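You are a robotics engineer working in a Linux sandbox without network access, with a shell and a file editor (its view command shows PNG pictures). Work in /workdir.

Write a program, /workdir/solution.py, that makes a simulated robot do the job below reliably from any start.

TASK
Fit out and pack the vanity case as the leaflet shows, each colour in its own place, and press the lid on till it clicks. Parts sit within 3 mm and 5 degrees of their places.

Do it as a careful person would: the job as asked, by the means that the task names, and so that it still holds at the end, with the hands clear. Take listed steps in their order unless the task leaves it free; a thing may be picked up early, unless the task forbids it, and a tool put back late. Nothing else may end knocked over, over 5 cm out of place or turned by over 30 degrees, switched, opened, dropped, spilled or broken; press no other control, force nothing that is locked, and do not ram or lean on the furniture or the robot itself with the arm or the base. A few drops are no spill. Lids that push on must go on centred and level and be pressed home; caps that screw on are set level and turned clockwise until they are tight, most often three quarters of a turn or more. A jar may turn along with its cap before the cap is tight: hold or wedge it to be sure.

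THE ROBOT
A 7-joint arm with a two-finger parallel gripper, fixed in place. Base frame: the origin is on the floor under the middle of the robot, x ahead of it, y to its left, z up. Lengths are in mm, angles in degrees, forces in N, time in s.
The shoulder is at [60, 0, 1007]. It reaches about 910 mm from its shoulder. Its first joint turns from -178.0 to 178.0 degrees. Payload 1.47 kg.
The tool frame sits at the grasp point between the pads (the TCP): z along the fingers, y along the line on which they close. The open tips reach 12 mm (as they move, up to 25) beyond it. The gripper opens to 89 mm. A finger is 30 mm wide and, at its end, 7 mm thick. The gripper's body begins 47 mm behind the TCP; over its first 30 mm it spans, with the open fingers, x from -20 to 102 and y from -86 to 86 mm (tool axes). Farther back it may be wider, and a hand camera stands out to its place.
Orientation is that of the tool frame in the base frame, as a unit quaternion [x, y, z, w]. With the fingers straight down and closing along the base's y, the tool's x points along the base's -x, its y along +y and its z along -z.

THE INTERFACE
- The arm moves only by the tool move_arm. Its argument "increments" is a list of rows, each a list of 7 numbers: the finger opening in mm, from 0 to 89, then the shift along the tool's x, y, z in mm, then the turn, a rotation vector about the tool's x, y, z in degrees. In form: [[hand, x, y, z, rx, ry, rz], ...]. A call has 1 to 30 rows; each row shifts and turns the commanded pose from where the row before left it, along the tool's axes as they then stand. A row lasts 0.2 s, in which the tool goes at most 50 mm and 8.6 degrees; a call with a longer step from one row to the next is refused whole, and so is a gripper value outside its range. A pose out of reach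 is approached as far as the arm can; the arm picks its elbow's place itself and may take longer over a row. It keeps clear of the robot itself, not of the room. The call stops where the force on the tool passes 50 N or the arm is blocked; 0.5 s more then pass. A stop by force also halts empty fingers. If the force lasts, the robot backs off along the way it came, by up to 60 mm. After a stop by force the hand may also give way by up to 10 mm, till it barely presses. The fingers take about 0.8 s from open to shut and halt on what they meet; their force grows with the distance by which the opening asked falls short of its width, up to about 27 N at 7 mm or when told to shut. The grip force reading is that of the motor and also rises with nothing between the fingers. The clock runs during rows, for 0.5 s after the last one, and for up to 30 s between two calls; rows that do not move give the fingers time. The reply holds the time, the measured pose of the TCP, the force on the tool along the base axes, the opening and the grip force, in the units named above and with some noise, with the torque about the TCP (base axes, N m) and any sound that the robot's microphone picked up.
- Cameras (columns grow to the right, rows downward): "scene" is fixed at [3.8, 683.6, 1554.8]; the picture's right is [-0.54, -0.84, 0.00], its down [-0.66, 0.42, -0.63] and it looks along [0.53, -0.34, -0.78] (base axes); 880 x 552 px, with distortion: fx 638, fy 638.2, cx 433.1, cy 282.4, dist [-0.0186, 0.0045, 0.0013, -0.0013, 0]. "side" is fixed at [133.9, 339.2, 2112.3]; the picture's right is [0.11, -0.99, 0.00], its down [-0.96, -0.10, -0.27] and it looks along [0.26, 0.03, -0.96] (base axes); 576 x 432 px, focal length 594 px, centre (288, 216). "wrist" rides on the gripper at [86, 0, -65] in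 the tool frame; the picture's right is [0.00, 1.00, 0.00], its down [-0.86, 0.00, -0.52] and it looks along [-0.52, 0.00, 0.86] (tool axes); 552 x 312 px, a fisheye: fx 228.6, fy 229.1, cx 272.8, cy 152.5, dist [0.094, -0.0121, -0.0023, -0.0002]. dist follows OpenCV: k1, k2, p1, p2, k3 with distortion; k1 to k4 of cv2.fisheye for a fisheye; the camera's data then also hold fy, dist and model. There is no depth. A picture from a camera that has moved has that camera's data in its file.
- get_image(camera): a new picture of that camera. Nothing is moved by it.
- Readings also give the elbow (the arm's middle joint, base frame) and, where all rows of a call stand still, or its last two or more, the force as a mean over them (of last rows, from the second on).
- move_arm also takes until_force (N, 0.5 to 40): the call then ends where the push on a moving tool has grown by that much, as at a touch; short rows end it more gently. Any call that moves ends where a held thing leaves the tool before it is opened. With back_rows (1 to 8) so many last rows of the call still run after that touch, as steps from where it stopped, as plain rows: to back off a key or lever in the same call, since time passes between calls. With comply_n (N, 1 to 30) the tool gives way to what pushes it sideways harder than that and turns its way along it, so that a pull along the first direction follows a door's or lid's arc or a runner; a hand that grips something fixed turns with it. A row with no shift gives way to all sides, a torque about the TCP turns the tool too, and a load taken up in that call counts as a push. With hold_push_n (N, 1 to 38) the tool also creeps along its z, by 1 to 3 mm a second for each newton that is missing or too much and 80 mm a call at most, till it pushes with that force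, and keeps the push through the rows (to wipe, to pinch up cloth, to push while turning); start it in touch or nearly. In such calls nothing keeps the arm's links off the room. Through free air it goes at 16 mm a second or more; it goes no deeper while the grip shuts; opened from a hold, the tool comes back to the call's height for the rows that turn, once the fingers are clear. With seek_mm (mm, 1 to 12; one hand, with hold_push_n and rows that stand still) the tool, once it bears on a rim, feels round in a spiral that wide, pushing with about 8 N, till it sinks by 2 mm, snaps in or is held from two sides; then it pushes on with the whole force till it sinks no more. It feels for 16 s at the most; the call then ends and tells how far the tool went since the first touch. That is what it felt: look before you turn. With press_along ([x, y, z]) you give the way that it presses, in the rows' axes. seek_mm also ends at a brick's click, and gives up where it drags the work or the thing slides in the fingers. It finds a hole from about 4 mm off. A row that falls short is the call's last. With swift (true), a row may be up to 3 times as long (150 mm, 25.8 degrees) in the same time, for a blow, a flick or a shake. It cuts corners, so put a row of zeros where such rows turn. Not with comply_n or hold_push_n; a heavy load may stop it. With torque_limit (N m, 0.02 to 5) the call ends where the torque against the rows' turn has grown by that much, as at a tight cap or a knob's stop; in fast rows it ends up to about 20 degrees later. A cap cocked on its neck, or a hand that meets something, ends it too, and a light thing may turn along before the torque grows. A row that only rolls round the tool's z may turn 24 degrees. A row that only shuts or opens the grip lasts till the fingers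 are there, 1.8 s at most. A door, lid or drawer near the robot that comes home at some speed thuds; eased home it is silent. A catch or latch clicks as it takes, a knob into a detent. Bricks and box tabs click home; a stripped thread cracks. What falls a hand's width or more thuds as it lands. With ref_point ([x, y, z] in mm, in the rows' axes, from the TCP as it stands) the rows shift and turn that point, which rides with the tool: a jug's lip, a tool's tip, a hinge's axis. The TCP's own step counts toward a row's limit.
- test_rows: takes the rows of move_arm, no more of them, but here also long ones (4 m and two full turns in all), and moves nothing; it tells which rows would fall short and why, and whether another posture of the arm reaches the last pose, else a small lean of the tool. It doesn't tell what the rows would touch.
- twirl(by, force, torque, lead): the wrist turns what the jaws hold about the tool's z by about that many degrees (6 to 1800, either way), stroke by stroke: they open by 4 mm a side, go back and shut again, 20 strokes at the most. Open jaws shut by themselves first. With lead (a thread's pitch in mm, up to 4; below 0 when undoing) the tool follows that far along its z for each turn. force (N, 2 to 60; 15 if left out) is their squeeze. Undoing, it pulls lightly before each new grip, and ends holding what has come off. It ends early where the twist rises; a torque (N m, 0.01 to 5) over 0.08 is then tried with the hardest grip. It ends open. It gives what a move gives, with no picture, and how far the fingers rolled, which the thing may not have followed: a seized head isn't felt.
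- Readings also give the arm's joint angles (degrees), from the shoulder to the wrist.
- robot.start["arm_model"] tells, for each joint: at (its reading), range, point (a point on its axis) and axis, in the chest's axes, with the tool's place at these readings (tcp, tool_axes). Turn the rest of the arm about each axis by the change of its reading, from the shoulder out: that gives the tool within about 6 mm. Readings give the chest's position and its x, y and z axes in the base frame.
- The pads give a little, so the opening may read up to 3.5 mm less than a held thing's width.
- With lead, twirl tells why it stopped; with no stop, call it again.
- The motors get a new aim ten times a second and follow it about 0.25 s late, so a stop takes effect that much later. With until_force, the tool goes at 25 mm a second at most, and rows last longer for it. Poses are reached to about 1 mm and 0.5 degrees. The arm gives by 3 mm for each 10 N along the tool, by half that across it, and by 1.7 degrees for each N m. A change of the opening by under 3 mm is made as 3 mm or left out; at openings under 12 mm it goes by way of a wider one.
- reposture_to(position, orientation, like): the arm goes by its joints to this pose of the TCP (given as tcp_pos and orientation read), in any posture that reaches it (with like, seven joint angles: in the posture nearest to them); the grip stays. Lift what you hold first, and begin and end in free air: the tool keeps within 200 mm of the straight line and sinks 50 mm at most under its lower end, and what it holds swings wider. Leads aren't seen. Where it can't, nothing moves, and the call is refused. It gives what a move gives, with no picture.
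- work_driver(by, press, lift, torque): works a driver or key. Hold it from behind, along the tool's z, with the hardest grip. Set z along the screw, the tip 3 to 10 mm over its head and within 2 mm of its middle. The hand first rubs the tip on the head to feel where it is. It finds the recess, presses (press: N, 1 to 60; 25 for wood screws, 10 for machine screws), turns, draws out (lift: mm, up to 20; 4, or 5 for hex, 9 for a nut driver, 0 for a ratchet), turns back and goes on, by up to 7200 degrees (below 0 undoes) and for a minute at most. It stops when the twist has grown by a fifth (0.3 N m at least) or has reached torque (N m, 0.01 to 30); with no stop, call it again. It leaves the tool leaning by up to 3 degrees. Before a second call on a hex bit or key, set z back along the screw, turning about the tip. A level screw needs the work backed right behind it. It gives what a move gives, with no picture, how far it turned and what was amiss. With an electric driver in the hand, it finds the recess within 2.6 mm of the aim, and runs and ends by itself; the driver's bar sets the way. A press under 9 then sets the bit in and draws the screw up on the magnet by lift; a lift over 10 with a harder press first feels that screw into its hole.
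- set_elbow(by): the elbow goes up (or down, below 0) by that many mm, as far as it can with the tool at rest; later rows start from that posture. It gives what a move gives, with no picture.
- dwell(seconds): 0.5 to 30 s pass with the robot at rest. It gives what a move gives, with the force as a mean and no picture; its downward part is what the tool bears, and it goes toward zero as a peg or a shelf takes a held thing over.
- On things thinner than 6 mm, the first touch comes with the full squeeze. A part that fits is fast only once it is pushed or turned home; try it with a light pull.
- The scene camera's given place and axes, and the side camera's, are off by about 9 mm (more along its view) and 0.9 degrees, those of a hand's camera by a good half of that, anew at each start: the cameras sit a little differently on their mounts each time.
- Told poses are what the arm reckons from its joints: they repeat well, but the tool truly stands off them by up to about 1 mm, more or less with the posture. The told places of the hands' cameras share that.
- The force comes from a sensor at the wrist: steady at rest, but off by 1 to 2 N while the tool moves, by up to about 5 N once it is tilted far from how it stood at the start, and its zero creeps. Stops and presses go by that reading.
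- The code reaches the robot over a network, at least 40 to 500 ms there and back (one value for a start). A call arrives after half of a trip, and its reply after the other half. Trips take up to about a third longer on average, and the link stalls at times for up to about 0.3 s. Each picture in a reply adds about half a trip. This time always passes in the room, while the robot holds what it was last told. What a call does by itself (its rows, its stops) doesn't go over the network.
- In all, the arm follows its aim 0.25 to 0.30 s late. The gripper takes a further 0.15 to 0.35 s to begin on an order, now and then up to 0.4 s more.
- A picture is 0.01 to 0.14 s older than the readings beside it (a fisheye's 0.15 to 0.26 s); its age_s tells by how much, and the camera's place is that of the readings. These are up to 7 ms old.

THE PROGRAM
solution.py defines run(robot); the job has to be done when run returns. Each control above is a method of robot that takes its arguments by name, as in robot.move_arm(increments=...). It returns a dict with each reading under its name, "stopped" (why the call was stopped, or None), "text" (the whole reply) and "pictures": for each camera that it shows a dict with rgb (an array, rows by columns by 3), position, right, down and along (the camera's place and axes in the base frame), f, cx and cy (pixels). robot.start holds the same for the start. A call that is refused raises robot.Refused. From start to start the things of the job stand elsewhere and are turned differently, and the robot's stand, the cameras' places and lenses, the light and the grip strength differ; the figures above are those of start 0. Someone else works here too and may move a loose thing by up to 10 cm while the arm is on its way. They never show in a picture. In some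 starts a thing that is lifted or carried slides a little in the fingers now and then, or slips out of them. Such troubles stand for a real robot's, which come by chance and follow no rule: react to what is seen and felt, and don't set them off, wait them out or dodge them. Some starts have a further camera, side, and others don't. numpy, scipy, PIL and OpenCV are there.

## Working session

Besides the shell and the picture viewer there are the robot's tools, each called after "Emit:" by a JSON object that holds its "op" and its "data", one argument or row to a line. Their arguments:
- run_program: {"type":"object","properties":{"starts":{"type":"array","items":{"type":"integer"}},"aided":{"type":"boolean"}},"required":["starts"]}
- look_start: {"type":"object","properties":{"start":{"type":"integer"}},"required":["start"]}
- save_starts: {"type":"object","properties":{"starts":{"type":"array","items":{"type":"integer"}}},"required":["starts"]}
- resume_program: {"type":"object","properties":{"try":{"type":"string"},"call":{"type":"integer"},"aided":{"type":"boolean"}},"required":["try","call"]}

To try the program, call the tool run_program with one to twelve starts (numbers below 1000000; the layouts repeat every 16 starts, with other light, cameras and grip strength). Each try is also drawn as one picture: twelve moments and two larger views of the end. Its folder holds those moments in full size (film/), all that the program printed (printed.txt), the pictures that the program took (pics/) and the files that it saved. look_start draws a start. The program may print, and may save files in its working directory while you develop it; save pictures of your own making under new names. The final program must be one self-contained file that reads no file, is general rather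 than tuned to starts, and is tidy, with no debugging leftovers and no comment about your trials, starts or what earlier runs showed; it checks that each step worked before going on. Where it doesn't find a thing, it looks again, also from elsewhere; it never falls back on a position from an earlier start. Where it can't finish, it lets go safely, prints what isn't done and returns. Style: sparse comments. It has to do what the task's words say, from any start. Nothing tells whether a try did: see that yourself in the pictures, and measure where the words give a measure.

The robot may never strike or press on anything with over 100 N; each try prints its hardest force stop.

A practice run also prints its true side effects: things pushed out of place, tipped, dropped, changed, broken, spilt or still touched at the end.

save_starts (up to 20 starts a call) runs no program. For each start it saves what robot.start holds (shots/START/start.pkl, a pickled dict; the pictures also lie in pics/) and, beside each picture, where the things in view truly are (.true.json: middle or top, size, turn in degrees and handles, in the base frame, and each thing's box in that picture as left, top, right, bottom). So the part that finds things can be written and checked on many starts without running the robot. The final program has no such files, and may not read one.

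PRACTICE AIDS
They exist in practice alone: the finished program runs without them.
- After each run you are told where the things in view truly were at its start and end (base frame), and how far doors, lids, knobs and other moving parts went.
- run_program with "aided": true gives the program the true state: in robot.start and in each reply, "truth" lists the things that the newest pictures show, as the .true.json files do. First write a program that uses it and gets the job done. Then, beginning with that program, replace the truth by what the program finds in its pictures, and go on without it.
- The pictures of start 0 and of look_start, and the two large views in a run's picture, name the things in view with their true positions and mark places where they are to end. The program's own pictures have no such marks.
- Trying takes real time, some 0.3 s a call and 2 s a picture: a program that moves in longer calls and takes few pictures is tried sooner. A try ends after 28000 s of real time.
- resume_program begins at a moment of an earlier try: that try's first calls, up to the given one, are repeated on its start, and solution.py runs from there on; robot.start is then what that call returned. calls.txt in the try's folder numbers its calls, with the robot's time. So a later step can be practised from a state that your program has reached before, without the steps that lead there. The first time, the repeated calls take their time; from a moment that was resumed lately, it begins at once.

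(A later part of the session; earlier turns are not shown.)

```bash
cd /workdir && cat src/b2_view.py src/b3_search.py
```

```text
# ---------------------------------------------------------------- seeing

MIX = np.float32([[0.35, 0.45, 0.2], [1.2, -1.2, 0], [0.5, 0.5, -1]]).T


def tone(rgb):
    """Log brightness and two log colour ratios, so that light and shade only shift the first."""
    return np.log(np.asarray(rgb, np.float32) + 6) @ MIX


def sample(image, uv, nearest=False):
    flat = uv.reshape(-1, 2).astype(np.float32)
    padded = np.concatenate([flat, np.zeros((-len(flat) % 256, 2), np.float32)]).reshape(-1, 256, 2)
    if not len(flat):
        return np.zeros(uv.shape[:-1] + image.shape[2:], image.dtype)
    values = cv2.remap(image, padded, None, cv2.INTER_NEAREST if nearest else cv2.INTER_LINEAR)
    return values.reshape(-1, *image.shape[2:])[:len(flat)].reshape(uv.shape[:-1] + image.shape[2:])


class View:
    def __init__(self, picture, tool=None, opening=None):
        u, _, vt = np.linalg.svd(np.column_stack([picture["right"], picture["down"], picture["along"]]))
        self.T = self.told = pose(picture["position"], u @ vt)
        self.focal = np.float32([picture["f"], picture.get("fy", picture["f"])])
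        self.centre = np.float32([picture["cx"], picture["cy"]])
        self.fisheye = picture.get("model") == "fisheye"
        self.k = [float(k) for k in picture["dist"]] if self.fisheye else None
        self.rgb = cv2.GaussianBlur(np.float32(picture["rgb"])[..., :3], (0, 0), 0.6)
        self.tool, self.opening = tool, opening
        self.maps = {}
        self.mount(np.zeros(6))
        self.balance()

    def balance(self, cast=None):
        """Takes the camera's colour cast (if not given, the picture's own) and its brightness out of the tones."""
        tones = tone(self.rgb)
        values = tones[::3, ::3][self.open()[::3, ::3] > 0]
        self.cast = np.median(values[:, 1:], axis=0) if cast is None else cast
        grey = values[np.linalg.norm(values[:, 1:] - self.cast, axis=1) < 0.12]
        self.tones = tones - np.float32([np.median((grey if len(grey) > 300 else values)[:, 0]), *self.cast])
        self.maps = {"open": self.open()}

    def mount(self, error):
        self.T = self.told @ pose(error[:3], rot(error[3:]))
        self.eye = self.T[:3, 3]
        self.maps.pop("open", None)

    def move(self, motion):
        self.T = motion @ self.T
        self.eye = self.T[:3, 3]

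    def bend(self, t):
        k, s = self.k, t * t
        return 1 + s * (k[0] + s * (k[1] + s * (k[2] + s * k[3])))

    def project(self, points):
        q = (points - self.eye.astype(points.dtype)) @ self.T[:3, :3].astype(points.dtype)
        if self.fisheye:
            r = np.hypot(q[..., 0], q[..., 1]) + 1e-6
            t = np.minimum(np.arctan2(r, q[..., 2]), 1.6)
            scale = t * self.bend(t) / r
        else:
            scale = 1 / np.maximum(q[..., 2], 1)
        return q[..., :2] * scale[..., None] * self.focal + self.centre

    def rays(self, uv):
        m = (np.asarray(uv, float) - self.centre) / self.focal
        d = np.linalg.norm(m, axis=-1, keepdims=True) + 1e-9
        t = np.arctan(d)
        for _ in range(8 * self.fisheye):
            t = d / self.bend(t)
        return np.concatenate([m * np.sin(t) / d, np.cos(t)], -1) @ self.T[:3, :3].T

    def on_level(self, uv, z):
        rays = self.rays(uv)
        return self.eye + rays * ((z - self.eye[2]) / np.minimum(rays[..., 2], -0.05))[..., None]

    def open(self):
        """1 where the picture shows the room, not the fingers or the lens's border."""
        if "open" not in self.maps:
            mask = np.zeros(self.rgb.shape[:2], np.uint8)
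            mask[3:-3, 3:-3] = 1
            if self.fisheye:
                rows, columns = np.indices(mask.shape)
                mask[np.hypot(columns - self.centre[0], rows - self.centre[1]) > 1.13 * self.focal[0]] = 0
            if self.tool is not None:
                hand = hand_solid(self.opening, whole=False).at(self.tool)
                hand.half = hand.half + 1.2
                for k in range(len(hand)):
                    uv = self.project(hand[[k]].creases(12, every=True)[0])
                    corners = apply(pose(hand.middle[k], hand.axes[k]), hand.half[k] * list(itertools.product((-1, 1), repeat=3)))
                    cv2.fillConvexPoly(mask, cv2.convexHull(np.int32(np.vstack([uv, self.project(corners)]))), 0)
            self.maps["open"] = cv2.erode(mask, np.ones((3, 3), np.uint8))
        return self.maps["open"]

    def likeness(self, paint):
        """0 to 1 for each pixel: how well it matches a paint in some light."""
        if paint not in self.maps:
            light, colour = TONES[paint][0], TONES[paint][1:]
            strength = np.linalg.norm(colour)
            share = np.clip(self.tones[..., 1:] @ colour / strength ** 2, 0.65, 1.5)
            off = ((self.tones[..., 1:] - share[..., None] * colour) ** 2).sum(2) / (0.05 + 0.09 * strength) ** 2
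            low, high = (-0.75 if paint == "silver" else -0.45, 2) if paint in PALE else (-2, 0.3) if paint == "black" else (-0.95, 0.7)
            level = self.tones[..., 0] - light
            like = np.exp(-0.5 * (off + ((level - np.clip(level, low, high)) / 0.15) ** 2))
            if paint == "gold":
                bump = self.standing_out(2, 9)
                like = np.maximum(like, np.clip((bump - 0.08) / 0.2, 0, 0.8) * (self.standing_out(1, 9) < 0.6 * bump) * (level > -0.8))
            self.maps[paint] = np.float32(like)
        return self.maps[paint]

    def standing_out(self, channel, width):
        """How far a tone rises above its surroundings in patches under that many pixels wide."""
        return cv2.morphologyEx(cv2.GaussianBlur(self.tones[..., channel], (0, 0), 0.7), cv2.MORPH_TOPHAT, np.ones((width, width)))

    def grain(self):
        """Edge strength times the cosine and sine of twice the edge's angle."""
        if "grain" not in self.maps:
            gx, gy = (cv2.Sobel(self.tones, cv2.CV_32F, k, 1 - k) / 8 for k in (1, 0))
            xx, yy, xy = (gx * gx).sum(2), (gy * gy).sum(2), (gx * gy).sum(2)
            field = np.dstack([xx - yy, 2 * xy]) / (xx + yy + 0.003)[..., None]
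            self.maps["grain"] = cv2.GaussianBlur(field, (0, 0), 0.9)
        return self.maps["grain"]

    def shows(self, point):
        return bool(sample(self.open(), self.project(point[None]), nearest=True)[0])


class Edges:
    """The edges of a thing that one view should show, and the contrast expected across each."""

    def __init__(self, view, thing, T, world):
        self.view = view
        solid = thing.solid.at(T)
        distance = np.linalg.norm(thing.centre(T) - view.eye)
        spacing = max(2.5 * distance / view.focal[0], thing.size.max() / 45)
        P, tangent, _, _, pieces = solid.creases(spacing, view.eye)
        uv = view.project(P)
        keep = sample(view.open(), uv, nearest=True) > 0
        P, tangent, uv, smooth = P[keep], tangent[keep], uv[keep], solid.edges[pieces[keep]] == "outline"
        self.points = self.tangents = self.contrast = np.zeros((0, 3))
        if not keep.any():
            return
        scene = solid + self.in_sight(world, thing.centre(T), np.linalg.norm(thing.size) / 2)
        depth = np.linalg.norm(P - view.eye, axis=1)
        run = view.project(P + tangent) - uv
        keep = (scene.cast(view.eye, unit(P - view.eye), 0.15)[0] > depth - 0.5) \
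            & (np.linalg.norm(run, axis=1) * depth > 0.3 * view.focal[0])
        P, tangent, uv, depth, smooth = P[keep], tangent[keep], uv[keep], depth[keep], smooth[keep]
        across = unit(run[keep][:, ::-1] * [-1, 1])
        if not keep.any():
            return
        sides = []
        for s in (-1, 1):
            far, piece, normal = scene.cast(view.eye, view.rays(uv + s * 0.9 * across))
            look = np.array([TONES[p] for p in scene.paint[piece]])
            look[:, 0] += 0.5 * (normal[:, 2] - 1) - 0.25 * (far > depth + 4)
            look[far > 1e4] = TONES["board"]
            sides.append((look, piece < len(solid), far < depth - 8, scene.paint[piece]))
        contrast = sides[1][0] - sides[0][0]
        keep = (np.linalg.norm(contrast, axis=1) > 0.12) & (sides[0][1] | sides[1][1]) & ~sides[0][2] & ~sides[1][2]
        keep &= ~(smooth & (sides[0][3] == sides[1][3]))
        self.points, self.tangents, self.contrast = apply(inv(T), P[keep]), tangent[keep] @ T[:3, :3], contrast[keep]

    def in_sight(self, world, centre, radius):
        ray = unit(centre - self.view.eye)
        line = self.view.eye + np.arange(20, np.linalg.norm(centre - self.view.eye) + 150, 15)[:, None] * ray
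        return world[world.distances(line).min(0) < radius + 10]

    def match(self, T, reach):
        """Finds each edge in the picture, about reach pixels from where T puts it."""
        P = apply(T, self.points)
        uv = self.view.project(P)
        run = unit(self.view.project(P + self.tangents @ T[:3, :3].T) - uv)
        self.across = run[:, ::-1] * [-1, 1]
        ticks = np.arange(-int(4 * reach) - 5, int(4 * reach) + 6) / 2
        line = uv[:, None] + ticks[:, None] * self.across[:, None]
        profile = sum(sample(self.view.rgb, line + s * run[:, None]) for s in (-1, 0, 1)) / 3
        level = profile[:, np.abs(ticks) <= reach + 1].mean(1, keepdims=True) + 10
        step, ticks = (profile[:, 4:] - profile[:, :-4]) / level @ MIX, ticks[2:-2]
        colour = np.linalg.norm(self.contrast[:, 1:], axis=1, keepdims=True)
        trust = colour ** 2 / (colour ** 2 + 0.06)
        light = np.where(np.abs(self.contrast[:, :1]) > 0.2, step[..., 0] * np.sign(self.contrast[:, :1]), np.abs(step[..., 0]))
        response = trust * np.einsum("nsk,nk->ns", step[..., 1:], unit(self.contrast[:, 1:])) + (1 - 0.75 * trust) * light
        response *= sample(self.view.open(), line[:, 2:-2], nearest=True)
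        a, b, c = response[:, :-2], response[:, 1:-1], response[:, 2:]
        strength = np.where((b > a) & (b >= c) & (b > 0), b * b / (b * b + 0.006), 0)
        offset = ticks[1:-1] + 0.25 * np.clip((a - c) / np.minimum(a - 2 * b + c, -1e-6), -1, 1)
        best = np.arange(len(P)), (strength * np.abs(b) ** 0.5 * np.exp(-0.5 * (offset / reach) ** 2)).argmax(1)
        self.found, self.strength = uv + offset[best][:, None] * self.across, strength[best]
        self.support = (strength * np.exp(-0.5 * (offset / 0.8) ** 2)).max(1)

    def linearise(self, T, scale):
        """Weighted misfits in pixels, their gradients by the points' places, and those places."""
        P = apply(T, self.points)
        misfit = ((self.view.project(P + 0.1 * np.eye(4, 3)[:, None]) - self.found) * self.across).sum(2)
        weight = np.sqrt(self.strength) / (1 + (misfit[3] / scale) ** 2)
        return misfit[3] * weight, (misfit[:3] - misfit[3]).T / 0.1 * weight[:, None], P


FREE = (50, 50, 50, 30, 30, 30)
LEVEL = (50, 50, 0.4, 0.1, 0.1, 30)
PIXEL_NOISE = 1.5


class Fit:
    """A thing's pose from its edges. give holds how far it may shift (mm) and turn (degrees) along axes."""

    def __init__(self, thing, T, views, world, give=FREE, axes=np.eye(3), about=None, reaches=(4, 2.5, 1.5, 1, 1)):
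        self.T, self.quality, self.count, start = T, 0.0, 0, T
        hinge = apply(inv(T), thing.centre(T) if about is None else about)
        stiffness = np.kron(np.eye(2), axes.T) / np.array(give)[:, None]
        listed = None
        for reach in reaches:
            if listed is None or mismatch(thing, self.T, listed, whole=True) > 1.2:
                listed = self.T
                self.edges = [e for e in (Edges(view, thing, self.T, world) for view in views) if len(e.points) > 3]
            if not self.edges:
                return
            for edges in self.edges:
                edges.match(self.T, reach)
            for _ in range(3):
                pivot = apply(self.T, hinge)
                drift = np.concatenate([pivot - apply(start, hinge), rotvec(self.T @ inv(start))])
                rows, misfits = [stiffness], [stiffness @ drift]
                for edges in self.edges:
                    misfit, gradient, P = edges.linearise(self.T, reach)
                    rows.append(np.hstack([gradient, np.radians(np.cross(P - pivot, gradient))]) / PIXEL_NOISE)
                    misfits.append(misfit / PIXEL_NOISE)
                J = np.vstack(rows)
                step = -np.linalg.solve(J.T @ J, J.T @ np.concatenate(misfits))
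                self.T = shifted(turned(self.T, step[3:], pivot), step[:3])
        for edges in self.edges:
            edges.match(self.T, 1)
        support = np.concatenate([edges.support for edges in self.edges])
        self.count = len(support)
        self.quality = support.sum() / (self.count + 5)
        self.doubt = np.sqrt(np.diag(np.linalg.inv(J.T @ J)))


def mismatch(thing, A, B, whole=False):
    """The farthest that a point of the thing lies apart in two poses, leaving out a round thing's spin."""
    turn = angle_between(A[:3, 2], B[:3, 2]) if thing.round and not whole else np.linalg.norm(rotvec(A @ inv(B)))
    return np.linalg.norm(thing.centre(A) - thing.centre(B)) + np.radians(turn) * thing.size.max() / 2


def calibrate(case, views, world, error, reaches):
    """Finds the hand camera's mounting error together with the case's pose."""
    stiffness = np.diag(1 / np.array([8, 8, 8, 0.8, 0.8, 0.8, 100, 100, 100, 30]))
    for reach in reaches:
        for view in views:
            view.mount(error)
        found = [e for e in (Edges(view, case, case.T, world) for view in views) if len(e.points) > 3]
        for edges in found:
            edges.match(case.T, reach)
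        for _ in range(4):
            rows, misfits = [stiffness], [stiffness @ np.append(error, np.zeros(4))]
            for edges in found:
                view = edges.view
                view.mount(error)
                misfit, gradient, P = edges.linearise(case.T, reach)
                rows.append(np.hstack([-gradient @ view.told[:3, :3], -np.radians(np.cross(P - view.eye, gradient)) @ view.T[:3, :3],
                                       gradient, np.radians(np.cross(P - case.T[:3, 3], gradient))[:, 2:]]) / PIXEL_NOISE)
                misfits.append(misfit / PIXEL_NOISE)
            J = np.vstack(rows)
            step = -np.linalg.solve(J.T @ J, J.T @ np.concatenate(misfits))
            error = error + step[:6]
            case.T = shifted(turned(case.T, step[9] * Z, case.T[:3, 3]), step[6:9])
    for view in views:
        view.mount(error)
    return error, np.concatenate([edges.support for edges in found] + [[0]]).mean()


class Appearance:
    """Points on a thing's paints and edges, for scoring many poses at once."""

    def __init__(self, thing):
        solid, random = thing.solid, np.random.default_rng(0)
        P, N, area, piece = solid.skin(np.clip(thing.size.max() / 25, 3, 6))
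        bare = solid.distances(P + 0.4 * N).min(1) > 0.1
        self.skins = {}
        for paint in sorted(set(solid.paint)):
            which = random.permutation(np.flatnonzero(bare & (solid.paint[piece] == paint)))[:70]
            self.skins[paint] = np.float32(P[which]), np.float32(N[which]), np.float32(area[which])
        P, tangent, a, b, _ = solid.creases(4)
        which = random.permutation(np.flatnonzero(solid.distances(P + 0.5 * (a + b)).min(1) > 0.2))[:130]
        self.creases = [np.float32(column[which]) for column in (P, tangent, a, b)]

    def scores(self, R, p, views):
        """How well colours and edges agree, for poses with axes R and origins p."""
        turn, p = np.float32(R.transpose(0, 2, 1)), np.float32(p)[:, None]
        shares = np.array([0.4 if paint in PALE else 1.0 for paint in self.skins])
        total = np.zeros(len(p))
        for view in views:
            eye = (np.float32(view.eye) - p) @ np.float32(R)
            for share, (paint, (P, N, area)) in zip(shares / shares.sum(), self.skins.items()):
                uv = view.project(P @ turn + p)
                weight = np.maximum((unit(eye - P) * N).sum(2), 0) * area * sample(view.open(), uv, nearest=True)
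                total += share * (weight * sample(view.likeness(paint), uv)).sum(1) / (weight.sum(1) + 0.04 * area.sum())
            P, tangent, a, b = self.creases
            uv = view.project(P @ turn + p)
            run = unit(view.project((P + tangent) @ turn + p) - uv)
            weight = (np.maximum(((eye - P) * a).sum(2), ((eye - P) * b).sum(2)) > 0) * sample(view.open(), uv, nearest=True)
            grain = sample(view.grain(), uv)
            match = grain[..., 0] * (run[..., 1] ** 2 - run[..., 0] ** 2) - 2 * grain[..., 1] * run[..., 0] * run[..., 1]
            total += (2.0 if shares.max() < 1 else 1.3) * (weight * match).sum(1) / (weight.sum(1) + 10)
        return total / max(len(views), 1)

    def score(self, T, views):
        return self.scores(T[None, :3, :3], T[None, :3, 3], views)[0]


appearance = functools.cache(Appearance)


def best_views(views, point, count):
    """The views that show a point from nearest and most nearly above."""
    def cost(view):
        d = view.eye - point
        return np.linalg.norm(d) + np.hypot(d[0], d[1]) * 0.5
    return sorted((view for view in views if view.shows(point)), key=cost)[:count]


def breed(thing, R, p, views, random, rounds=(1, 0.7, 0.5, 0.3), count=120):
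    """The best pose after scattering new ones about the best so far, less widely in each round."""
    turn = np.degrees(7 / thing.size.max()) * (Z if thing.kind == "case" else 1)
    score = appearance(thing).scores(R, p, views)
    for scale in rounds:
        elite = np.argsort(-score)[:12]
        parent = random.choice(elite, count)
        spin = Rotation.from_rotvec(random.normal(0, scale, (count, 3)) * turn, degrees=True).as_matrix() @ R[parent]
        moved = p[parent] + (R[parent] - spin) @ thing.middle + random.normal(0, 2.5 * scale, (count, 3))
        R, p = np.concatenate([R[elite], spin]), np.concatenate([p[elite], moved])
        score = np.concatenate([score[elite], appearance(thing).scores(spin, moved, views)])
    return pose(p[score.argmax()], R[score.argmax()])


def guess_case(case, views):
    """Rough poses for the case at the large pink patches of some views, each with its score, the likeliest first."""
    random, guesses, count = np.random.default_rng(0), [], 1500
    for view in views:
        mask = cv2.morphologyEx(np.uint8(view.likeness("pink") > 0.3) & view.open(), cv2.MORPH_OPEN, np.ones((7, 7)))
        _, labels, stats, _ = cv2.connectedComponentsWithStats(mask)
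        for k in np.argsort(-stats[1:, 4])[:3] + 1:
            if stats[k, 4] < 500:
                continue
            pixels = np.argwhere(labels == k)[:, ::-1]
            rays = view.rays(pixels[random.integers(len(pixels), size=(count, 3))].mean(1))
            level = random.uniform(*WORK_HEIGHTS, count)
            p = view.eye + rays * ((level + 40 - view.eye[2]) / np.minimum(rays[:, 2], -0.1))[:, None] - 40 * Z
            R = Rotation.from_euler("Z", random.uniform(0, 180, (count, 1)), degrees=True).as_matrix()
            seeing = [v for v in views if v is view or v.shows(np.median(p, axis=0))]
            T = breed(case, R, p, seeing, random, (4, 4, 3, 2, 2, 1, 1, 0.5), 200)
            filled = sample(mask, view.project(apply(T, box(95, 60, (69, 70)).skin(15)[0])), nearest=True).mean()
            guesses.append((filled * appearance(case).score(T, seeing), T))
    return sorted(guesses, key=lambda guess: -guess[0])


class Search:
    """Finds a thing anywhere in some views: poses are drawn at patches of its colours, bred and fitted."""

    def __init__(self, thing, views, world, bench):
        self.thing, self.views, self.world, self.bench = thing, views, world, bench
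        self.random = np.random.default_rng(len(views))

    def patches(self):
        """Groups of rays through patches of the thing's colours that nothing known accounts for."""
        groups, level = [], self.bench[2, 3] + self.thing.size[2] * 0.7
        for view, paint in itertools.product(self.views, self.thing.keys):
            mask = np.uint8(view.likeness(paint) > 0.4) & view.open()
            if paint in PALE:
                mask &= (view.standing_out(0, 45) > 0.25) & (view.tones[..., 0] > -0.1)
            alike = (paint, "paper", "wood", *(PALE if paint in PALE else ("yellow",) if paint == "gold" else ()))
            _, labels, stats, middles = cv2.connectedComponentsWithStats(mask)
            points = view.on_level(middles[1:], level)
            local = apply(inv(self.bench), points)
            area = stats[1:, 4] * (np.linalg.norm(points - view.eye, axis=1) / view.focal[0]) ** 2
            for k in np.flatnonzero((area > 25) & (area < 2.5 * np.prod(np.sort(self.thing.size)[1:])) & (stats[1:, 4] > 5)
                                    & (np.abs(local[:, 0]) < 560) & (np.abs(local[:, 1] + 50) < 270)):
                pixels = np.argwhere(labels == k + 1)[:, ::-1]
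                rays = view.rays(pixels[self.random.integers(len(pixels), size=30)])
                rays = rays[~np.isin(self.world.paint[self.world.cast(view.eye, rays, -1.5)[1]], alike)]
                if len(rays) < 12:
                    continue
                group = next((g for g in groups if np.linalg.norm(g[0] - points[k]) < 30), None)
                if group is None:
                    group = (points[k], [])
                    groups.append(group)
                group[1].append((view, paint, rays))
        return sorted(groups, key=lambda group: -len(group[1]))[:24]

    def resting(self, over, count):
        """Ways in which the thing might lie, turned over by some angle."""
        kind, random = self.thing.kind, self.random
        heading = random.uniform(-180, 180, count)
        if kind == "divider" and not over:
            heading[::2] = bearing(self.bench[:3, 0]) + 90.0 * (random.random(len(heading[::2])) < 0.3)
        limit = {"lipstick": 18, "compact": 20, "lid": 5, "tray": 4}.get(kind, 0)
        lean = random.normal(0, 1, (count, 3)) * [1, 1, 0] * limit * (random.random((count, 1)) < 0.4)
        return (Rotation.from_rotvec(lean, degrees=True)
                * Rotation.from_euler("ZX", np.column_stack([heading, np.full(count, over)]), degrees=True)).as_matrix()

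    def grounds(self, point):
        """The heights of what a thing near a point might rest on, the lowest first."""
        above = point + 300 * Z + np.vstack([np.zeros((3, 3)), 22 * circle(22, 25)])
        ground = [p[2] - self.world.cast(p, -Z[None])[0][0] for p in above]
        return np.sort(np.clip(ground, self.bench[2, 3] - BOARD_HEIGHT, self.bench[2, 3] + 90))

    def draw(self, R, grounds, sources):
        """Origins for axes R that put the thing on some ground and its colour on some ray."""
        height = self.random.choice(grounds, len(R)) - (R[:, 2] @ self.thing.corners[::3].T).min(1)
        p = np.zeros((len(R), 3))
        for k, (view, paint, rays) in enumerate(sources):
            part = slice(k, None, len(sources))
            P, N, _ = appearance(self.thing).skins[paint]
            facing = R[part, 2] @ N.T + self.random.random((len(R[part]), len(N)))
            anchor = np.einsum("kij,kj->ki", R[part], P[facing.argmax(1)])
            ray = rays[self.random.integers(len(rays), size=len(anchor))]
            p[part] = view.eye + ray * ((height[part] + anchor[:, 2] - view.eye[2]) / ray[:, 2])[:, None] - anchor
        return p

    def rate(self, T, views, give=(20, 20, 20, 10, 10, 10)):
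        """The fit that starts at T, with a merit from its edges, its colours and how it rests."""
        thing = self.thing
        fit = Fit(thing, T, views, self.world, give, reaches=(2.5, 1.5, 1, 1))
        gap = self.world.distances(apply(fit.T, np.vstack([thing.corners[::2], thing.middle]))).min()
        fit.merit = fit.quality + appearance(thing).score(fit.T, views) / 2 - 0.08 * max(abs(gap) - 2.5, 0)
        return fit

    def notch_darkness(self, T, views):
        """The long divider is notched from above, the short ones from below."""
        notches, heights = ((-35, 35), range(24, 38, 2)) if self.thing.size[0] > 200 else ((0,), range(4, 18, 2))
        points = np.array([[[(x + aside, 0, z) for aside in (-7, 7, -1, 0, 1)] for z in heights] for x in notches])
        light = np.array([sample(view.tones, view.project(apply(T, points)))[..., 0] for view in views])
        return np.sum(light[..., :2].mean(-1) - light[..., 2:].min(-1)) if views else 0.0

    def better_way_round(self, fit, views):
        thing = self.thing
        if thing.kind == "divider" and angle_between(fit.T[:3, 2], Z) > 30:
            fit.T = max(fit.T, fit.T @ turned(np.eye(4), 180 * X, thing.middle), key=lambda T: self.notch_darkness(T, views))
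        if thing.kind not in ("lipstick", "tray", "pot"):
            return fit
        axis = fit.T[:3, 2] if thing.kind == "tray" else np.cross(fit.T[:3, 2 if thing.round else 0], [0.01, 0, 1])
        other = self.rate(turned(fit.T, 180 * unit(axis), thing.centre(fit.T)), views)
        return max(fit, other, key=lambda f: f.merit)

    def run(self, effort=1):
        """The likeliest fits, the best first."""
        thing, starts, fits = self.thing, [], []
        large = thing.size.max() > 100
        for point, sources in self.patches():
            views, grounds = best_views(self.views, point, 3), self.grounds(point)
            for share, over in itertools.product(range(effort), {0, LYING.get(thing.kind, 0)}):
                R = self.resting(over, 500 if large else 250)
                p = self.draw(R, grounds[:len(grounds) // (share + 1)], sources)
                free = self.world.distances(p + R @ thing.middle).min(1) > thing.size.min() / 2 - 6
                score = appearance(thing).scores(R, p, views[:2]) * (free | large)
                elite = np.argsort(-score)[:40]
                starts.append((score.max(), R[elite], p[elite], views))
        for _, R, p, views in sorted(starts, key=lambda s: -s[0])[:4 * effort]:
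            T = breed(thing, R, p, views, self.random)
            views = best_views(self.views, thing.centre(T), 3)
            fits.append(self.better_way_round(self.rate(T, views), views))
        return sorted(fits, key=lambda fit: -fit.merit)
```

```bash
cd /workdir && cat src/c_arm.py src/d_plan.py
```

```text
# ---------------------------------------------------------------- the arm

SHOULDER_TO_WRIST, WRIST_OFFSET, WRIST_TO_TCP = 648.0, 76.0, 247.0
CAMERA = pose([86, 0, -65], np.column_stack([Y, unit(np.array([-0.856, 0, -0.517])), unit(np.array([-0.517, 0, 0.856]))]))


class Arm:
    def __init__(self, robot):
        self.robot = robot
        model = robot.start["arm_model"]
        chest = pose(robot.start["chest position"], np.array(robot.start["chest axes"]).T)
        self.shoulder = apply(chest, model["point"][0])
        self.opening = 89.0
        self.heard = ""
        self.read(robot.start)
        self.aim = self.T

    def read(self, reply):
        self.reply = reply
        self.T = pose(reply["tcp_pos"], Rotation.from_quat(reply["orientation"]).as_matrix())
        self.width = reply["grip_width"]
        self.force = np.array(reply["contact_force"], float)
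        self.moment = np.array(reply["moment"], float)
        self.heard += str(reply.get("heard") or "")

    def slack(self, T):
        """Roughly how far inside the arm's reach a pose lies."""
        d = T[:3, 3] - WRIST_TO_TCP * T[:3, 2] - self.shoulder
        along = d @ T[:3, 2]
        across = np.linalg.norm(d - along * T[:3, 2])
        return SHOULDER_TO_WRIST - np.hypot(along, across - WRIST_OFFSET)

    def within_reach(self, T, about=None, slack=8.0):
        """T, leant about a point just as far as the arm needs to reach it."""
        about = T[:3, 3] if about is None else about
        axis = unit(np.cross(about - self.shoulder, Z))
        for _ in range(100):
            if self.slack(T) >= slack:
                break
            T = turned(T, 0.5 * axis, about)
        return T

    def outward(self, p):
        return bearing(p - self.shoulder)

    def twist(self, T, near=0.0):
        """The tool's heading from the outward direction; of its equals the one closest to near."""
        return near + wrap(heading_of(T) - self.outward(T[:3, 3]) - near)

    def present_twist(self):
        return self.twist(self.T, -self.reply["joint angles"][6])

    def path(self, A, twist_a, B, twist_b, step, turn, ease=True):
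        """Poses along the straight line from A to B, with the heading wound from one twist to the other."""
        heading, lean_a, lean_b = heading_of(A), swing(-Z, A[:3, 2]), swing(-Z, B[:3, 2])
        spin = twist_b - twist_a + wrap(self.outward(B[:3, 3]) - self.outward(A[:3, 3]))
        shift = B[:3, 3] - A[:3, 3]
        rows = max(np.linalg.norm(shift) / step, np.hypot(abs(spin), np.linalg.norm(lean_b - lean_a)) * 1.08 / turn)
        count = int(rows) + 1
        speed = np.ones(count)
        if ease and rows > 0.5:
            speed = np.concatenate([[0.3, 0.7], np.ones(count - 1), [0.7, 0.3]])
        return [pose(A[:3, 3] + s * shift, rot(lean_a + s * (lean_b - lean_a)) @ downward(heading + s * spin))
                for s in np.cumsum(speed) / speed.sum()]

    def rows(self, poses):
        steps = [inv(a) @ b for a, b in zip([self.aim] + poses, poses)]
        return [[float(x) for x in (self.opening, *d[:3, 3], *rotvec(d))] for d in steps]

    def route(self, goals, step, turn, ease=True):
        """Poses through goals, each a pose or a pose with its twist."""
        A, twist_a, poses = self.aim, self.present_twist(), []
        for goal in goals:
            B, twist_b = goal if isinstance(goal, tuple) else (goal, self.twist(goal, twist_a))
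            poses += self.path(A, twist_a, B, twist_b, step, turn, ease)
            A, twist_a = B, twist_b
        return poses

    def can_follow(self, goals):
        for turn in (30, 60, 120):
            rows = self.rows(self.route(goals, 2000, turn, ease=False))
            if len(rows) <= 30:
                break
        try:
            text = self.robot.test_rows(increments=rows)["text"]
            if "every row is in reach" not in text: note("test", text[:300], np.array(self.reply["joint angles"]))  #D
            return "every row is in reach" in text
        except self.robot.Refused:
            return False

    def move(self, *goals, step=40.0, turn=8.0, ease=True, **options):
        """Goes through the goals and comes to rest. Returns why it stopped short, or None."""
        poses = self.route(goals, step, turn, ease)
        rows = self.rows(poses + poses[-1:] * 2)
        for first in range(0, len(rows), 30):
            self.read(self.robot.move_arm(increments=rows[first:first + 30], **options))
            stopped = self.reply["stopped"] or ("out of reach" if "out of reach" in self.reply["text"] else None)
            if stopped:
                self.wait()
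                self.aim = self.T
                return stopped
        miss = inv(poses[-1]) @ self.T
        share = 1.0 if np.linalg.norm(miss[:3, 3]) > 6 or "hold_push_n" in options else 0.25
        self.aim = poses[-1] @ pose(share * miss[:3, 3], rot(share * rotvec(miss)))
        return None

    def go(self, *goals, **options):
        stopped = self.move(*goals, **options)
        if stopped:
            raise Trouble(f"the arm stopped: {stopped}")

    def seek(self, force, width):
        """Bears down and feels round for a way in."""
        self.read(self.robot.move_arm(increments=[[self.opening] + [0.0] * 6] * 5, hold_push_n=force, seek_mm=width,
                                      press_along=[float(x) for x in -self.T[2, :3]]))
        note("seek", self.reply["stopped"], self.force)  #D
        self.wait()
        self.aim = self.T

    def contorted(self):
        """True if the wrist or the upper arm has rolled over, which costs reach."""
        joints = self.reply["joint angles"]
        return abs(joints[4]) > 100 or abs(joints[2]) > 100

    def straighten(self, height):
        """Swings into the plain posture, high over the bench."""
        heading = self.outward(self.T[:3, 3])
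        self.read(self.robot.reposture_to(position=[float(x) for x in self.shoulder * [1, 1, 0] + rot(Z * heading) @ (450, 0, height)],
                                          orientation=[float(x) for x in Rotation.from_matrix(downward(heading)).as_quat()],
                                          like=[float(heading), -10.0, 0.0, 100.0, 0.0, 90.0, 0.0]))
        self.wait()
        self.aim = self.T
        note("straightened", np.array(self.reply["joint angles"]))  #D

    def wait(self, seconds=0.5):
        self.read(self.robot.dwell(seconds=seconds))

    def grip(self, opening):
        self.opening = float(np.clip(opening, 0, 89))
        self.read(self.robot.move_arm(increments=[[self.opening] + [0.0] * 6] * 2))


# ---------------------------------------------------------------- choosing grips

NEVER = float("inf")


class Grip:
    """The tool's pose on a thing, which it pinches at a point that lies depth behind the fingertips.
    On a thin thing the tips graze what it lies on."""

    def __init__(self, at, depth, width, heading, pitch=0.0, roll=0.0, cost=0.0, grazes=False):
        R = downward(heading, 0, roll) @ rot(Y * pitch)
        self.T = pose(at + (depth - fingertip(width)) * R[:, 2], R)
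        self.pinch, self.width, self.cost, self.grazes = (fingertip(width) - depth) * Z, width, cost, grazes


def both_ways(*values):
    return sorted({s * value for value in values for s in (-1, 1)})


def end_grips(length, depth):
    """Grips on the two ends of a round thing that lies."""
    return [Grip((0, 0, length / 2), depth, length, heading, 0, roll, cost=3) for heading in (0, 180) for roll in (-90, 90)]


def edge_grips(thing):
    """Grips across a fallen divider, which reach just to the underside of its lower edge."""
    end, tipped = thing.size[0] / 2 - 5, np.degrees(np.arctan2(-thing.T[2, 2], abs(thing.T[2, 1])))
    grips = []
    askews = (np.clip(tipped, -20, 20), 0) if abs(tipped) > 8 else (tipped,)
    for askew, x, pitch, side in itertools.product(askews, np.linspace(-end, end, 13), both_ways(0, 8, 16), (-1, 1)):
        depth = 1.5 + 20 * np.sin(np.radians(abs(askew))) - 15 * np.sin(np.radians(abs(pitch)))
        if abs(x - 15 * np.sign(pitch)) <= end:
            grips.append(Grip((x, 0, 20), depth, 40, 0, pitch, side * (90 + askew), abs(x) / 30 + abs(pitch) / 5, grazes=True))
    return grips


def grips_for(thing):
    leans, slants, steep = both_ways(0, 6, 12, 18, 25), both_ways(32, 40), both_ways(35, 45, 55, 90)
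    if thing.kind == "divider":
        faces = [Grip((x, 0, z), depth, 3, 0, pitch, cost=cost + abs(x) / 40 + (x / 60) ** 4)
                 for z, depth, cost in ((28, 12, 0), (35, 12, 1), (35, 5, 2.4))
                 for x in both_ways(0, 22, 44, 62, 80) if abs(x) < thing.size[0] / 2 - 22 for pitch in leans]
        return faces + edge_grips(thing) if thing.fallen() else faces
    if thing.kind == "bottle":
        return ([Grip((0, 0, 42), 9, 16, 0, pitch) for pitch in leans + steep] + [Grip((0, 0, 14), 5, 32, 0, p, cost=1) for p in (-90, 90)]
                + [Grip((0, 0, 15), depth, 32, 0, pitch, cost=cost) for depth, cost in ((2, 1), (-1, 2)) for pitch in both_ways(45, 52, 59)]
                + end_grips(54, 2))
    if thing.kind == "pot":
        return ([Grip((0, 0, z), depth, 40, 0, pitch, cost=cost)
                 for z, depth, cost in ((33, 9, 0), (39, 9, 0.4), (43, 6, 1.5), (45, 3, 5)) for pitch in leans]
                + [Grip((0, 0, 34), 8, 40, 0, pitch) for pitch in steep]
                + [Grip((0, 0, 16), 6, 40, 0, pitch, cost=1) for pitch in both_ways(125, 135, 145)] + end_grips(48, 6))
    if thing.kind == "compact":
        return [Grip((0, 0, z), 4, 56, 0, pitch, cost=cost) for z, cost in ((10, 0), (12, 1), (14.5, 2.5)) for pitch in leans + slants]
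    if thing.kind == "lipstick":
        return [Grip((0, 0, z), 4, width, heading + flip, pitch, cost=cost + extra)
                for z, cost in ((8, 0), (12, 0.3), (15, 2), (17.5, 4)) for width, heading, extra in ((20, 0, 0), (74, 90, 1.5))
                for flip in (0, 180) for pitch in leans]
    if thing.kind == "tray":
        return [Grip((0, 0, 26), 8, 8, heading, pitch) for heading in (-90, 90) for pitch in leans + slants]
    return [Grip((0, 0, 62), 9, 12, 0, pitch, roll) for pitch in leans + slants for roll in leans + slants]


def equivalents(thing, T):
    """Poses that serve as well as T, each with a cost. A lipstick may be taken or left tipped on an edge."""
    if thing.kind == "lipstick":
        return [(T @ turned(pose(abs(tip) / 6.5 * Z), tip * X, 14 * Z), (tip / 4.5) ** 2) for tip in both_ways(0, 6, 12)]
    spins = range(0, 360, 15) if thing.round else (0,) if thing.kind == "tray" else (0, 180)
    return [(T @ pose(R=rot(Z * spin)), 0.0) for spin in spins]


def upmost(thing, T):
    """The same pose of a symmetric thing, with its axes turned as nearly upward as they go."""
    if thing.round:
        return T @ pose(R=rot(Z * bearing(T[2]))) if angle_between(T[:3, 2], Z) > 8 else T
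    if thing.kind == "lipstick":
        return max((T @ turned(np.eye(4), a * X, thing.middle) for a in (0, 90, 180, 270)), key=lambda A: A[2, 2])
    return T


def raised(thing):
    """A fallen divider's pose once a finger under its top edge has tipped it half way up."""
    T = thing.T
    lack, side = 45 - np.degrees(np.arctan2(T[2, 2], abs(T[2, 1]))), np.sign(T[2, 1])
    return T @ turned(np.eye(4), -side * lack * X, -1.5 * side * Y) if thing.kind == "divider" and lack > 0 else T


def entry(thing, grip, tool, opening):
    """Where the open fingers pass a thing: lower than the pick if one of them has to get under a fallen divider."""
    drop = (apply(thing.T, 40 * Z) - apply(raised(thing), 40 * Z)) * (grip.width == 3)
    up = tool[:3, 1] * np.sign(tool[2, 1])
    return shifted(tool, drop + up * min(-drop @ up, opening / 2 - 4.5))


def motion_between(thing, A, B):
    """The motion that takes a thing from one pose to another, without a round thing's spin."""
    if not thing.round:
        return B @ inv(A)
    return shifted(turned(np.eye(4), swing(A[:3, 2], B[:3, 2]), thing.centre(A)), thing.centre(B) - thing.centre(A))


@functools.cache
def hand_points(opening):
    """Points on each finger and on the rest of the hand, with the margin that each group needs."""
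    hand = hand_solid(opening)
    finger = (np.abs(hand.middle[:, 0]) < 1) & (hand.middle[:, 2] > -15)
    groups = [(hand[finger & (s * hand.middle[:, 1] > 0)], 3, 0.5) for s in (-1, 1)] + [(hand[~finger], 10, 4.0)]
    found = []
    for solid, spacing, margin in groups:
        P = np.vstack([solid.skin(spacing)[0], solid.creases(spacing)[0]])
        found.append((P[solid.distances(P).min(1) > -0.1], margin))
    return found


def clearance(T, opening, world):
    gap = 10.0
    for points, margin in hand_points(opening):
        points = apply(T, points)
        near = world.near(points, gap + margin)
        if len(near):
            gap = min(gap, near.distances(points).min() - margin)
    return gap


def way_out(T):
    """The way up along which the pads slide past a thing."""
    return unit(Z - T[2, 1] * T[:3, 1])


class Stop:
    """One end of a move: where the thing is, the tool on it, and how wide the fingers open there."""

    def __init__(self, T, grip, cost):
        self.T, self.tool, self.cost, self.opening = T, T @ grip.T, cost, None


class Planner:
    def __init__(self, arm, thing, world):
        self.arm, self.thing, self.world = arm, thing, world
        self.refused = []

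    def strain(self, T):
        """What a pose of the tool costs the arm."""
        slack, lean = self.arm.slack(T), angle_between(T[:3, 2], -Z)
        if slack < 4 or lean > 62 or abs(T[2, 1]) > 0.73:
            return NEVER
        twist = abs(self.arm.twist(T))
        if twist > 140 or any(np.linalg.norm(T[:3, 3] - A[:3, 3]) < 20 and np.linalg.norm(rotvec(T @ inv(A))) < 20 for A in self.refused):
            return NEVER
        wrist = np.linalg.norm((T[:3, 3] - WRIST_TO_TCP * T[:3, 2] - self.arm.shoulder)[:2])
        return (max(25 - slack, 0) / 12) ** 2 + (max(twist - 80, 0) / 45) ** 2 + (lean / 25) ** 2 + (max(320 - wrist, 0) / 50) ** 2

    def crowding(self, T, grip, picking):
        """What the nearness of other things costs, and the opening that does best."""
        width = grip.width
        if grip.grazes:
            if picking and clearance(shifted(T, 2.2 * way_out(T)), width + 3, self.world) < 0.6:
                return NEVER, None
            T = shifted(T, 5 * way_out(T))
        if not picking and self.thing.kind in ("lipstick", "compact"):
            T = shifted(T, 4.5 * Z)  # The fingers may come to rest on the tray a moment before the thing does.
        closed = clearance(T, width, self.world)
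        world = self.world + self.thing.solid.at(self.thing.T) if picking else self.world
        steps = (0,) if abs(T[2, 1]) < 0.05 and not picking else (0, 15, 30)
        best = NEVER, None
        for extra, cost in ((18, 0), (12, 0.1), (7, 0.3), (4, 3))[grip.grazes:] if picking else ((9, 0), (4, 0.4)):
            if closed < 0.6 or cost + max(6 / closed - 1, 0) >= best[0]:
                break
            opening = int(np.clip(width + extra, 14, 89))
            passing = entry(self.thing, grip, T, opening) if picking else T
            gap = min(closed, *(clearance(shifted(passing, step * way_out(T)), opening, world) for step in steps))
            if gap >= 0.6:
                best = min(best, (cost + max(6 / gap - 1, 0), opening), key=lambda option: option[0])
        return best

    def stops(self, grip, poses):
        found = [Stop(T, grip, cost + self.strain(T @ grip.T)) for T, cost in poses]
        return sorted((stop for stop in found if stop.cost < NEVER), key=lambda stop: stop.cost)

    def best_stop(self, grip, stops, picking, limit=NEVER):
        best = None
        for stop in stops:
            if stop.cost >= limit:
                break
            cost, stop.opening = self.crowding(stop.tool, grip, picking)
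            stop.cost += cost
            if stop.cost < limit:
                best, limit = stop, stop.cost
        return best

    def picks(self, grip):
        thing = self.thing
        return self.stops(grip, equivalents(thing, raised(thing) if grip.width == 3 else upmost(thing, thing.T)))

    def least_pick_cost(self, scooping=False):
        least = NEVER
        for grip in grips_for(self.thing):
            pick = not (scooping and grip.grazes) and self.best_stop(grip, self.picks(grip), True, least - grip.cost)
            least = grip.cost + pick.cost if pick else least
        return least

    def least_put_cost(self, goals):
        """What the best grip and put would cost if the thing could be picked up in any way."""
        least = NEVER
        for grip in grips_for(self.thing):
            put = self.best_stop(grip, self.stops(grip, goals), False, least - grip.cost)
            least = grip.cost + put.cost if put else least
        return least

    def best(self, goals, put_limit=NEVER):
        """The cheapest grip with its pick and its put, for a move to one of the goals (poses with costs)."""
        thing, options, best, limit = self.thing, [], None, NEVER
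        for grip in grips_for(thing):
            picks = self.picks(grip)
            puts = self.stops(grip, goals) if picks else []
            if puts:
                options.append((grip.cost + picks[0].cost + puts[0].cost, grip, picks, puts))
        for least, grip, picks, puts in sorted(options, key=lambda option: option[0]):
            if least >= limit:
                break
            pick = self.best_stop(grip, picks, True, limit - grip.cost - puts[0].cost)
            put = pick and self.best_stop(grip, puts, False, min(limit - pick.cost, put_limit) - grip.cost)
            if put:
                best, limit = (grip, pick, put), grip.cost + pick.cost + put.cost
        note("plan", limit, best and (best[0].cost, best[1].cost, best[2].cost, best[1].opening, best[2].opening))  #D
        return best

    def best_halt(self, places, goals):
        """The like for a move to one of some places, if possible one from which a goal can be reached."""
        first = plan = self.best(places)
        for _ in range(12):
            if not plan or self.supposing(plan[2].T).best(goals):
                break
            places = [(T, cost) for T, cost in places if mismatch(self.thing, T, plan[2].T) > 5]
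            plan = self.best(places)
        return plan or first

    def best_nudge(self, goal):
        """The like for a move so short that the hand keeps its hold and its heading."""
        best, limit = None, NEVER
        source = upmost(self.thing, self.thing.T)
        motion = motion_between(self.thing, source, goal)
        for grip in grips_for(self.thing):
            pick = self.best_stop(grip, self.stops(grip, equivalents(self.thing, source)), True, limit - grip.cost)
            put = pick and self.best_stop(grip, self.stops(grip, [(motion @ pick.T, 0)]), False)
            if put:
                best, limit = (grip, pick, put), grip.cost + pick.cost
        note("nudge", limit)  #D
        return best

    def halts(self, bench):
        """Poses with costs in which the thing could be set down on the board."""
        kind = self.thing.kind
        return self.free_places(bench, [(rot(Z * heading), abs(wrap(heading) if kind != "lid" else wrap(2 * heading) / 2) / 60)
                                        for heading in ((0,) if self.thing.round else range(0, 360, 45))])

    def lying_halts(self, bench):
        """The like for a round thing that is to stay on its side, in places where it can be stood up from."""
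        thing = self.thing
        ways = [(rot(Z * heading) @ rot(Y * LYING[thing.kind]), 0) for heading in range(0, 360, 45)]
        upright, found = self.halts(bench), []
        for T, cost in sorted(self.free_places(bench, ways, spun=False), key=lambda place: place[1]):
            plan = len(found) < 8 and mismatch(thing, T, thing.T) > 40 and self.supposing(T).best(upright)
            if plan:
                found.append((T, cost + sum(step.cost for step in plan)))
        return [(T, cost) for place, cost in found for T, _ in equivalents(thing, place)]

    def corner_halts(self, case):
        """The like for a fallen divider: flat across a back corner of the case, where a finger gets under its top edge."""
        goals = []
        for side, inward in itertools.product((-1, 1), (22, 30)):
            T = case @ pose((side * 105, 70, RIM + 1.5), rot(Z * (-90 - 45 * side))) @ pose(inward * X, np.column_stack([Y, Z, X]))
            cost = self.supposing(T).least_pick_cost(scooping=True)
            goals += [(shifted(A @ turned(pose(), tip * X, 20 * Z), abs(tip) / 3 * Z), cost + abs(tip) / 2)
                      for A, _ in equivalents(self.thing, T) for tip in both_ways(0, 7)]
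        return goals

    def supposing(self, T):
        """A planner for the time when the thing lies at T."""
        later = copy.copy(self.thing)
        later.T = T
        return Planner(self.arm, later, self.world)

    def obstacles(self):
        return self.world[~np.isin(self.world.paint, ("board", "table"))]

    def best_push(self, bench):
        """A pose for the shut fingers behind the thing, and a shift that brings it where it can be gripped."""
        thing, obstacles = self.thing, self.obstacles()
        points = apply(thing.T, thing.corners)
        if thing.round:
            headings = bearing(thing.T[:3, 2]) + np.arange(0, 360, 180 if thing.fallen() else 30)
        else:
            headings = bearing(thing.T[:3, 0]) + np.arange(0, 360, 90)
        touching = min(obstacles.distances(points + 2 * Z).min(), 0) - 0.5
        best, limit = None, NEVER
        for length, heading in itertools.product((15, 30, 45, 60, 80, 110), headings):
            shift = length * rot(Z * heading) @ X
            x, y, _ = apply(inv(bench), thing.centre() + shift)
            if length / 12 > limit or y < -215 or abs(x) > 345 or any(
                    obstacles.distances(points + 2 * Z + share * shift).min() < touching for share in spread(0, 1.1, 5 / length)):
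                continue
            tool = self.pusher(points, shift)
            if tool is not None:
                cost = length / 12 + max(self.supposing(shifted(thing.T, share * shift)).least_pick_cost() for share in (0.85, 1))
                if cost < limit:
                    best, limit = (tool, shift + 5 * unit(shift)), cost
        note("push", limit, best and best[1] @ bench[:3, :3])  #D
        return best

    def pusher(self, points, shift):
        """The lowest pose from which the flat of the shut fingers can push some points along."""
        ahead = unit(shift)
        rear = points[points @ ahead < (points @ ahead).min() + 4]
        low, high = rear[:, 2].min(), rear[:, 2].max()
        behind = rear.mean(0) + ((rear @ ahead).min() - rear.mean(0) @ ahead - 17) * ahead
        for level, aside, flip in itertools.product((low - 5, low, low + 6, low + 13), (0, -5, 5, -10, 10), (-90, 90)):
            tip = np.append(behind[:2], level) + aside * np.cross(Z, ahead)
            tool = pose(tip + fingertip(0) * Z, downward(bearing(ahead) + flip))
            if level < high - 2.5 and self.strain(tool) < 4 and all(
                    clearance(shifted(tool, share * (shift + 10 * ahead) + 2.2 * Z), 0, self.world) > 0.6 for share in np.linspace(0, 1, 8)):
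                return tool
        return None

    def free_places(self, bench, ways, spun=True):
        thing, goals, obstacles = self.thing, [], self.obstacles().at(inv(bench))
        taken = np.vstack([obstacles.skin(25)[0], obstacles.creases(10, every=True)[0]])
        taken = np.float32(taken[(taken[:, 2] > 0) & (taken[:, 2] < 80)])
        grid = np.array(list(itertools.product(range(-340, 341, 20), range(-200, 91, 20), [0])))
        remote = np.linalg.norm(apply(bench, grid) - thing.centre(), axis=1) / 400 \
            + np.maximum(np.linalg.norm(apply(bench, grid) - self.arm.shoulder, axis=1) - 680, 0) / 40
        for R, cost in ways:
            outline = thing.corners @ R.T
            lift = -outline[:, 2].min() * Z * (R[2, 2] < 0.5)
            low, high = grid + outline.min(0), grid + outline.max(0)
            inside = np.min([365 + low[:, 0], 365 - high[:, 0], 230 + low[:, 1], 110 - high[:, 1]], axis=0)
            local = taken @ R - thing.middle
            room = np.array([np.linalg.norm(np.maximum(np.abs(local - (p + lift) @ R) - thing.size / 2, 0), axis=1).min()
                             if edge > 3 else 0 for p, edge in zip(grid, inside)])
            costs = np.where(room > 8, np.maximum(60 - room, 0) / 15 + np.maximum(40 - inside, 0) / 20 + remote, NEVER)
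            for _ in range(6 if len(ways) == 1 else 2):
                k = costs.argmin()
                if costs[k] < NEVER:
                    place = bench @ pose(grid[k] + lift, R)
                    goals += [(T, cost + costs[k]) for T, extra in (equivalents(thing, place) if spun else [(place, 0)]) if not extra]
                costs[np.linalg.norm(grid - grid[k], axis=1) < 70] = NEVER
        return goals
```

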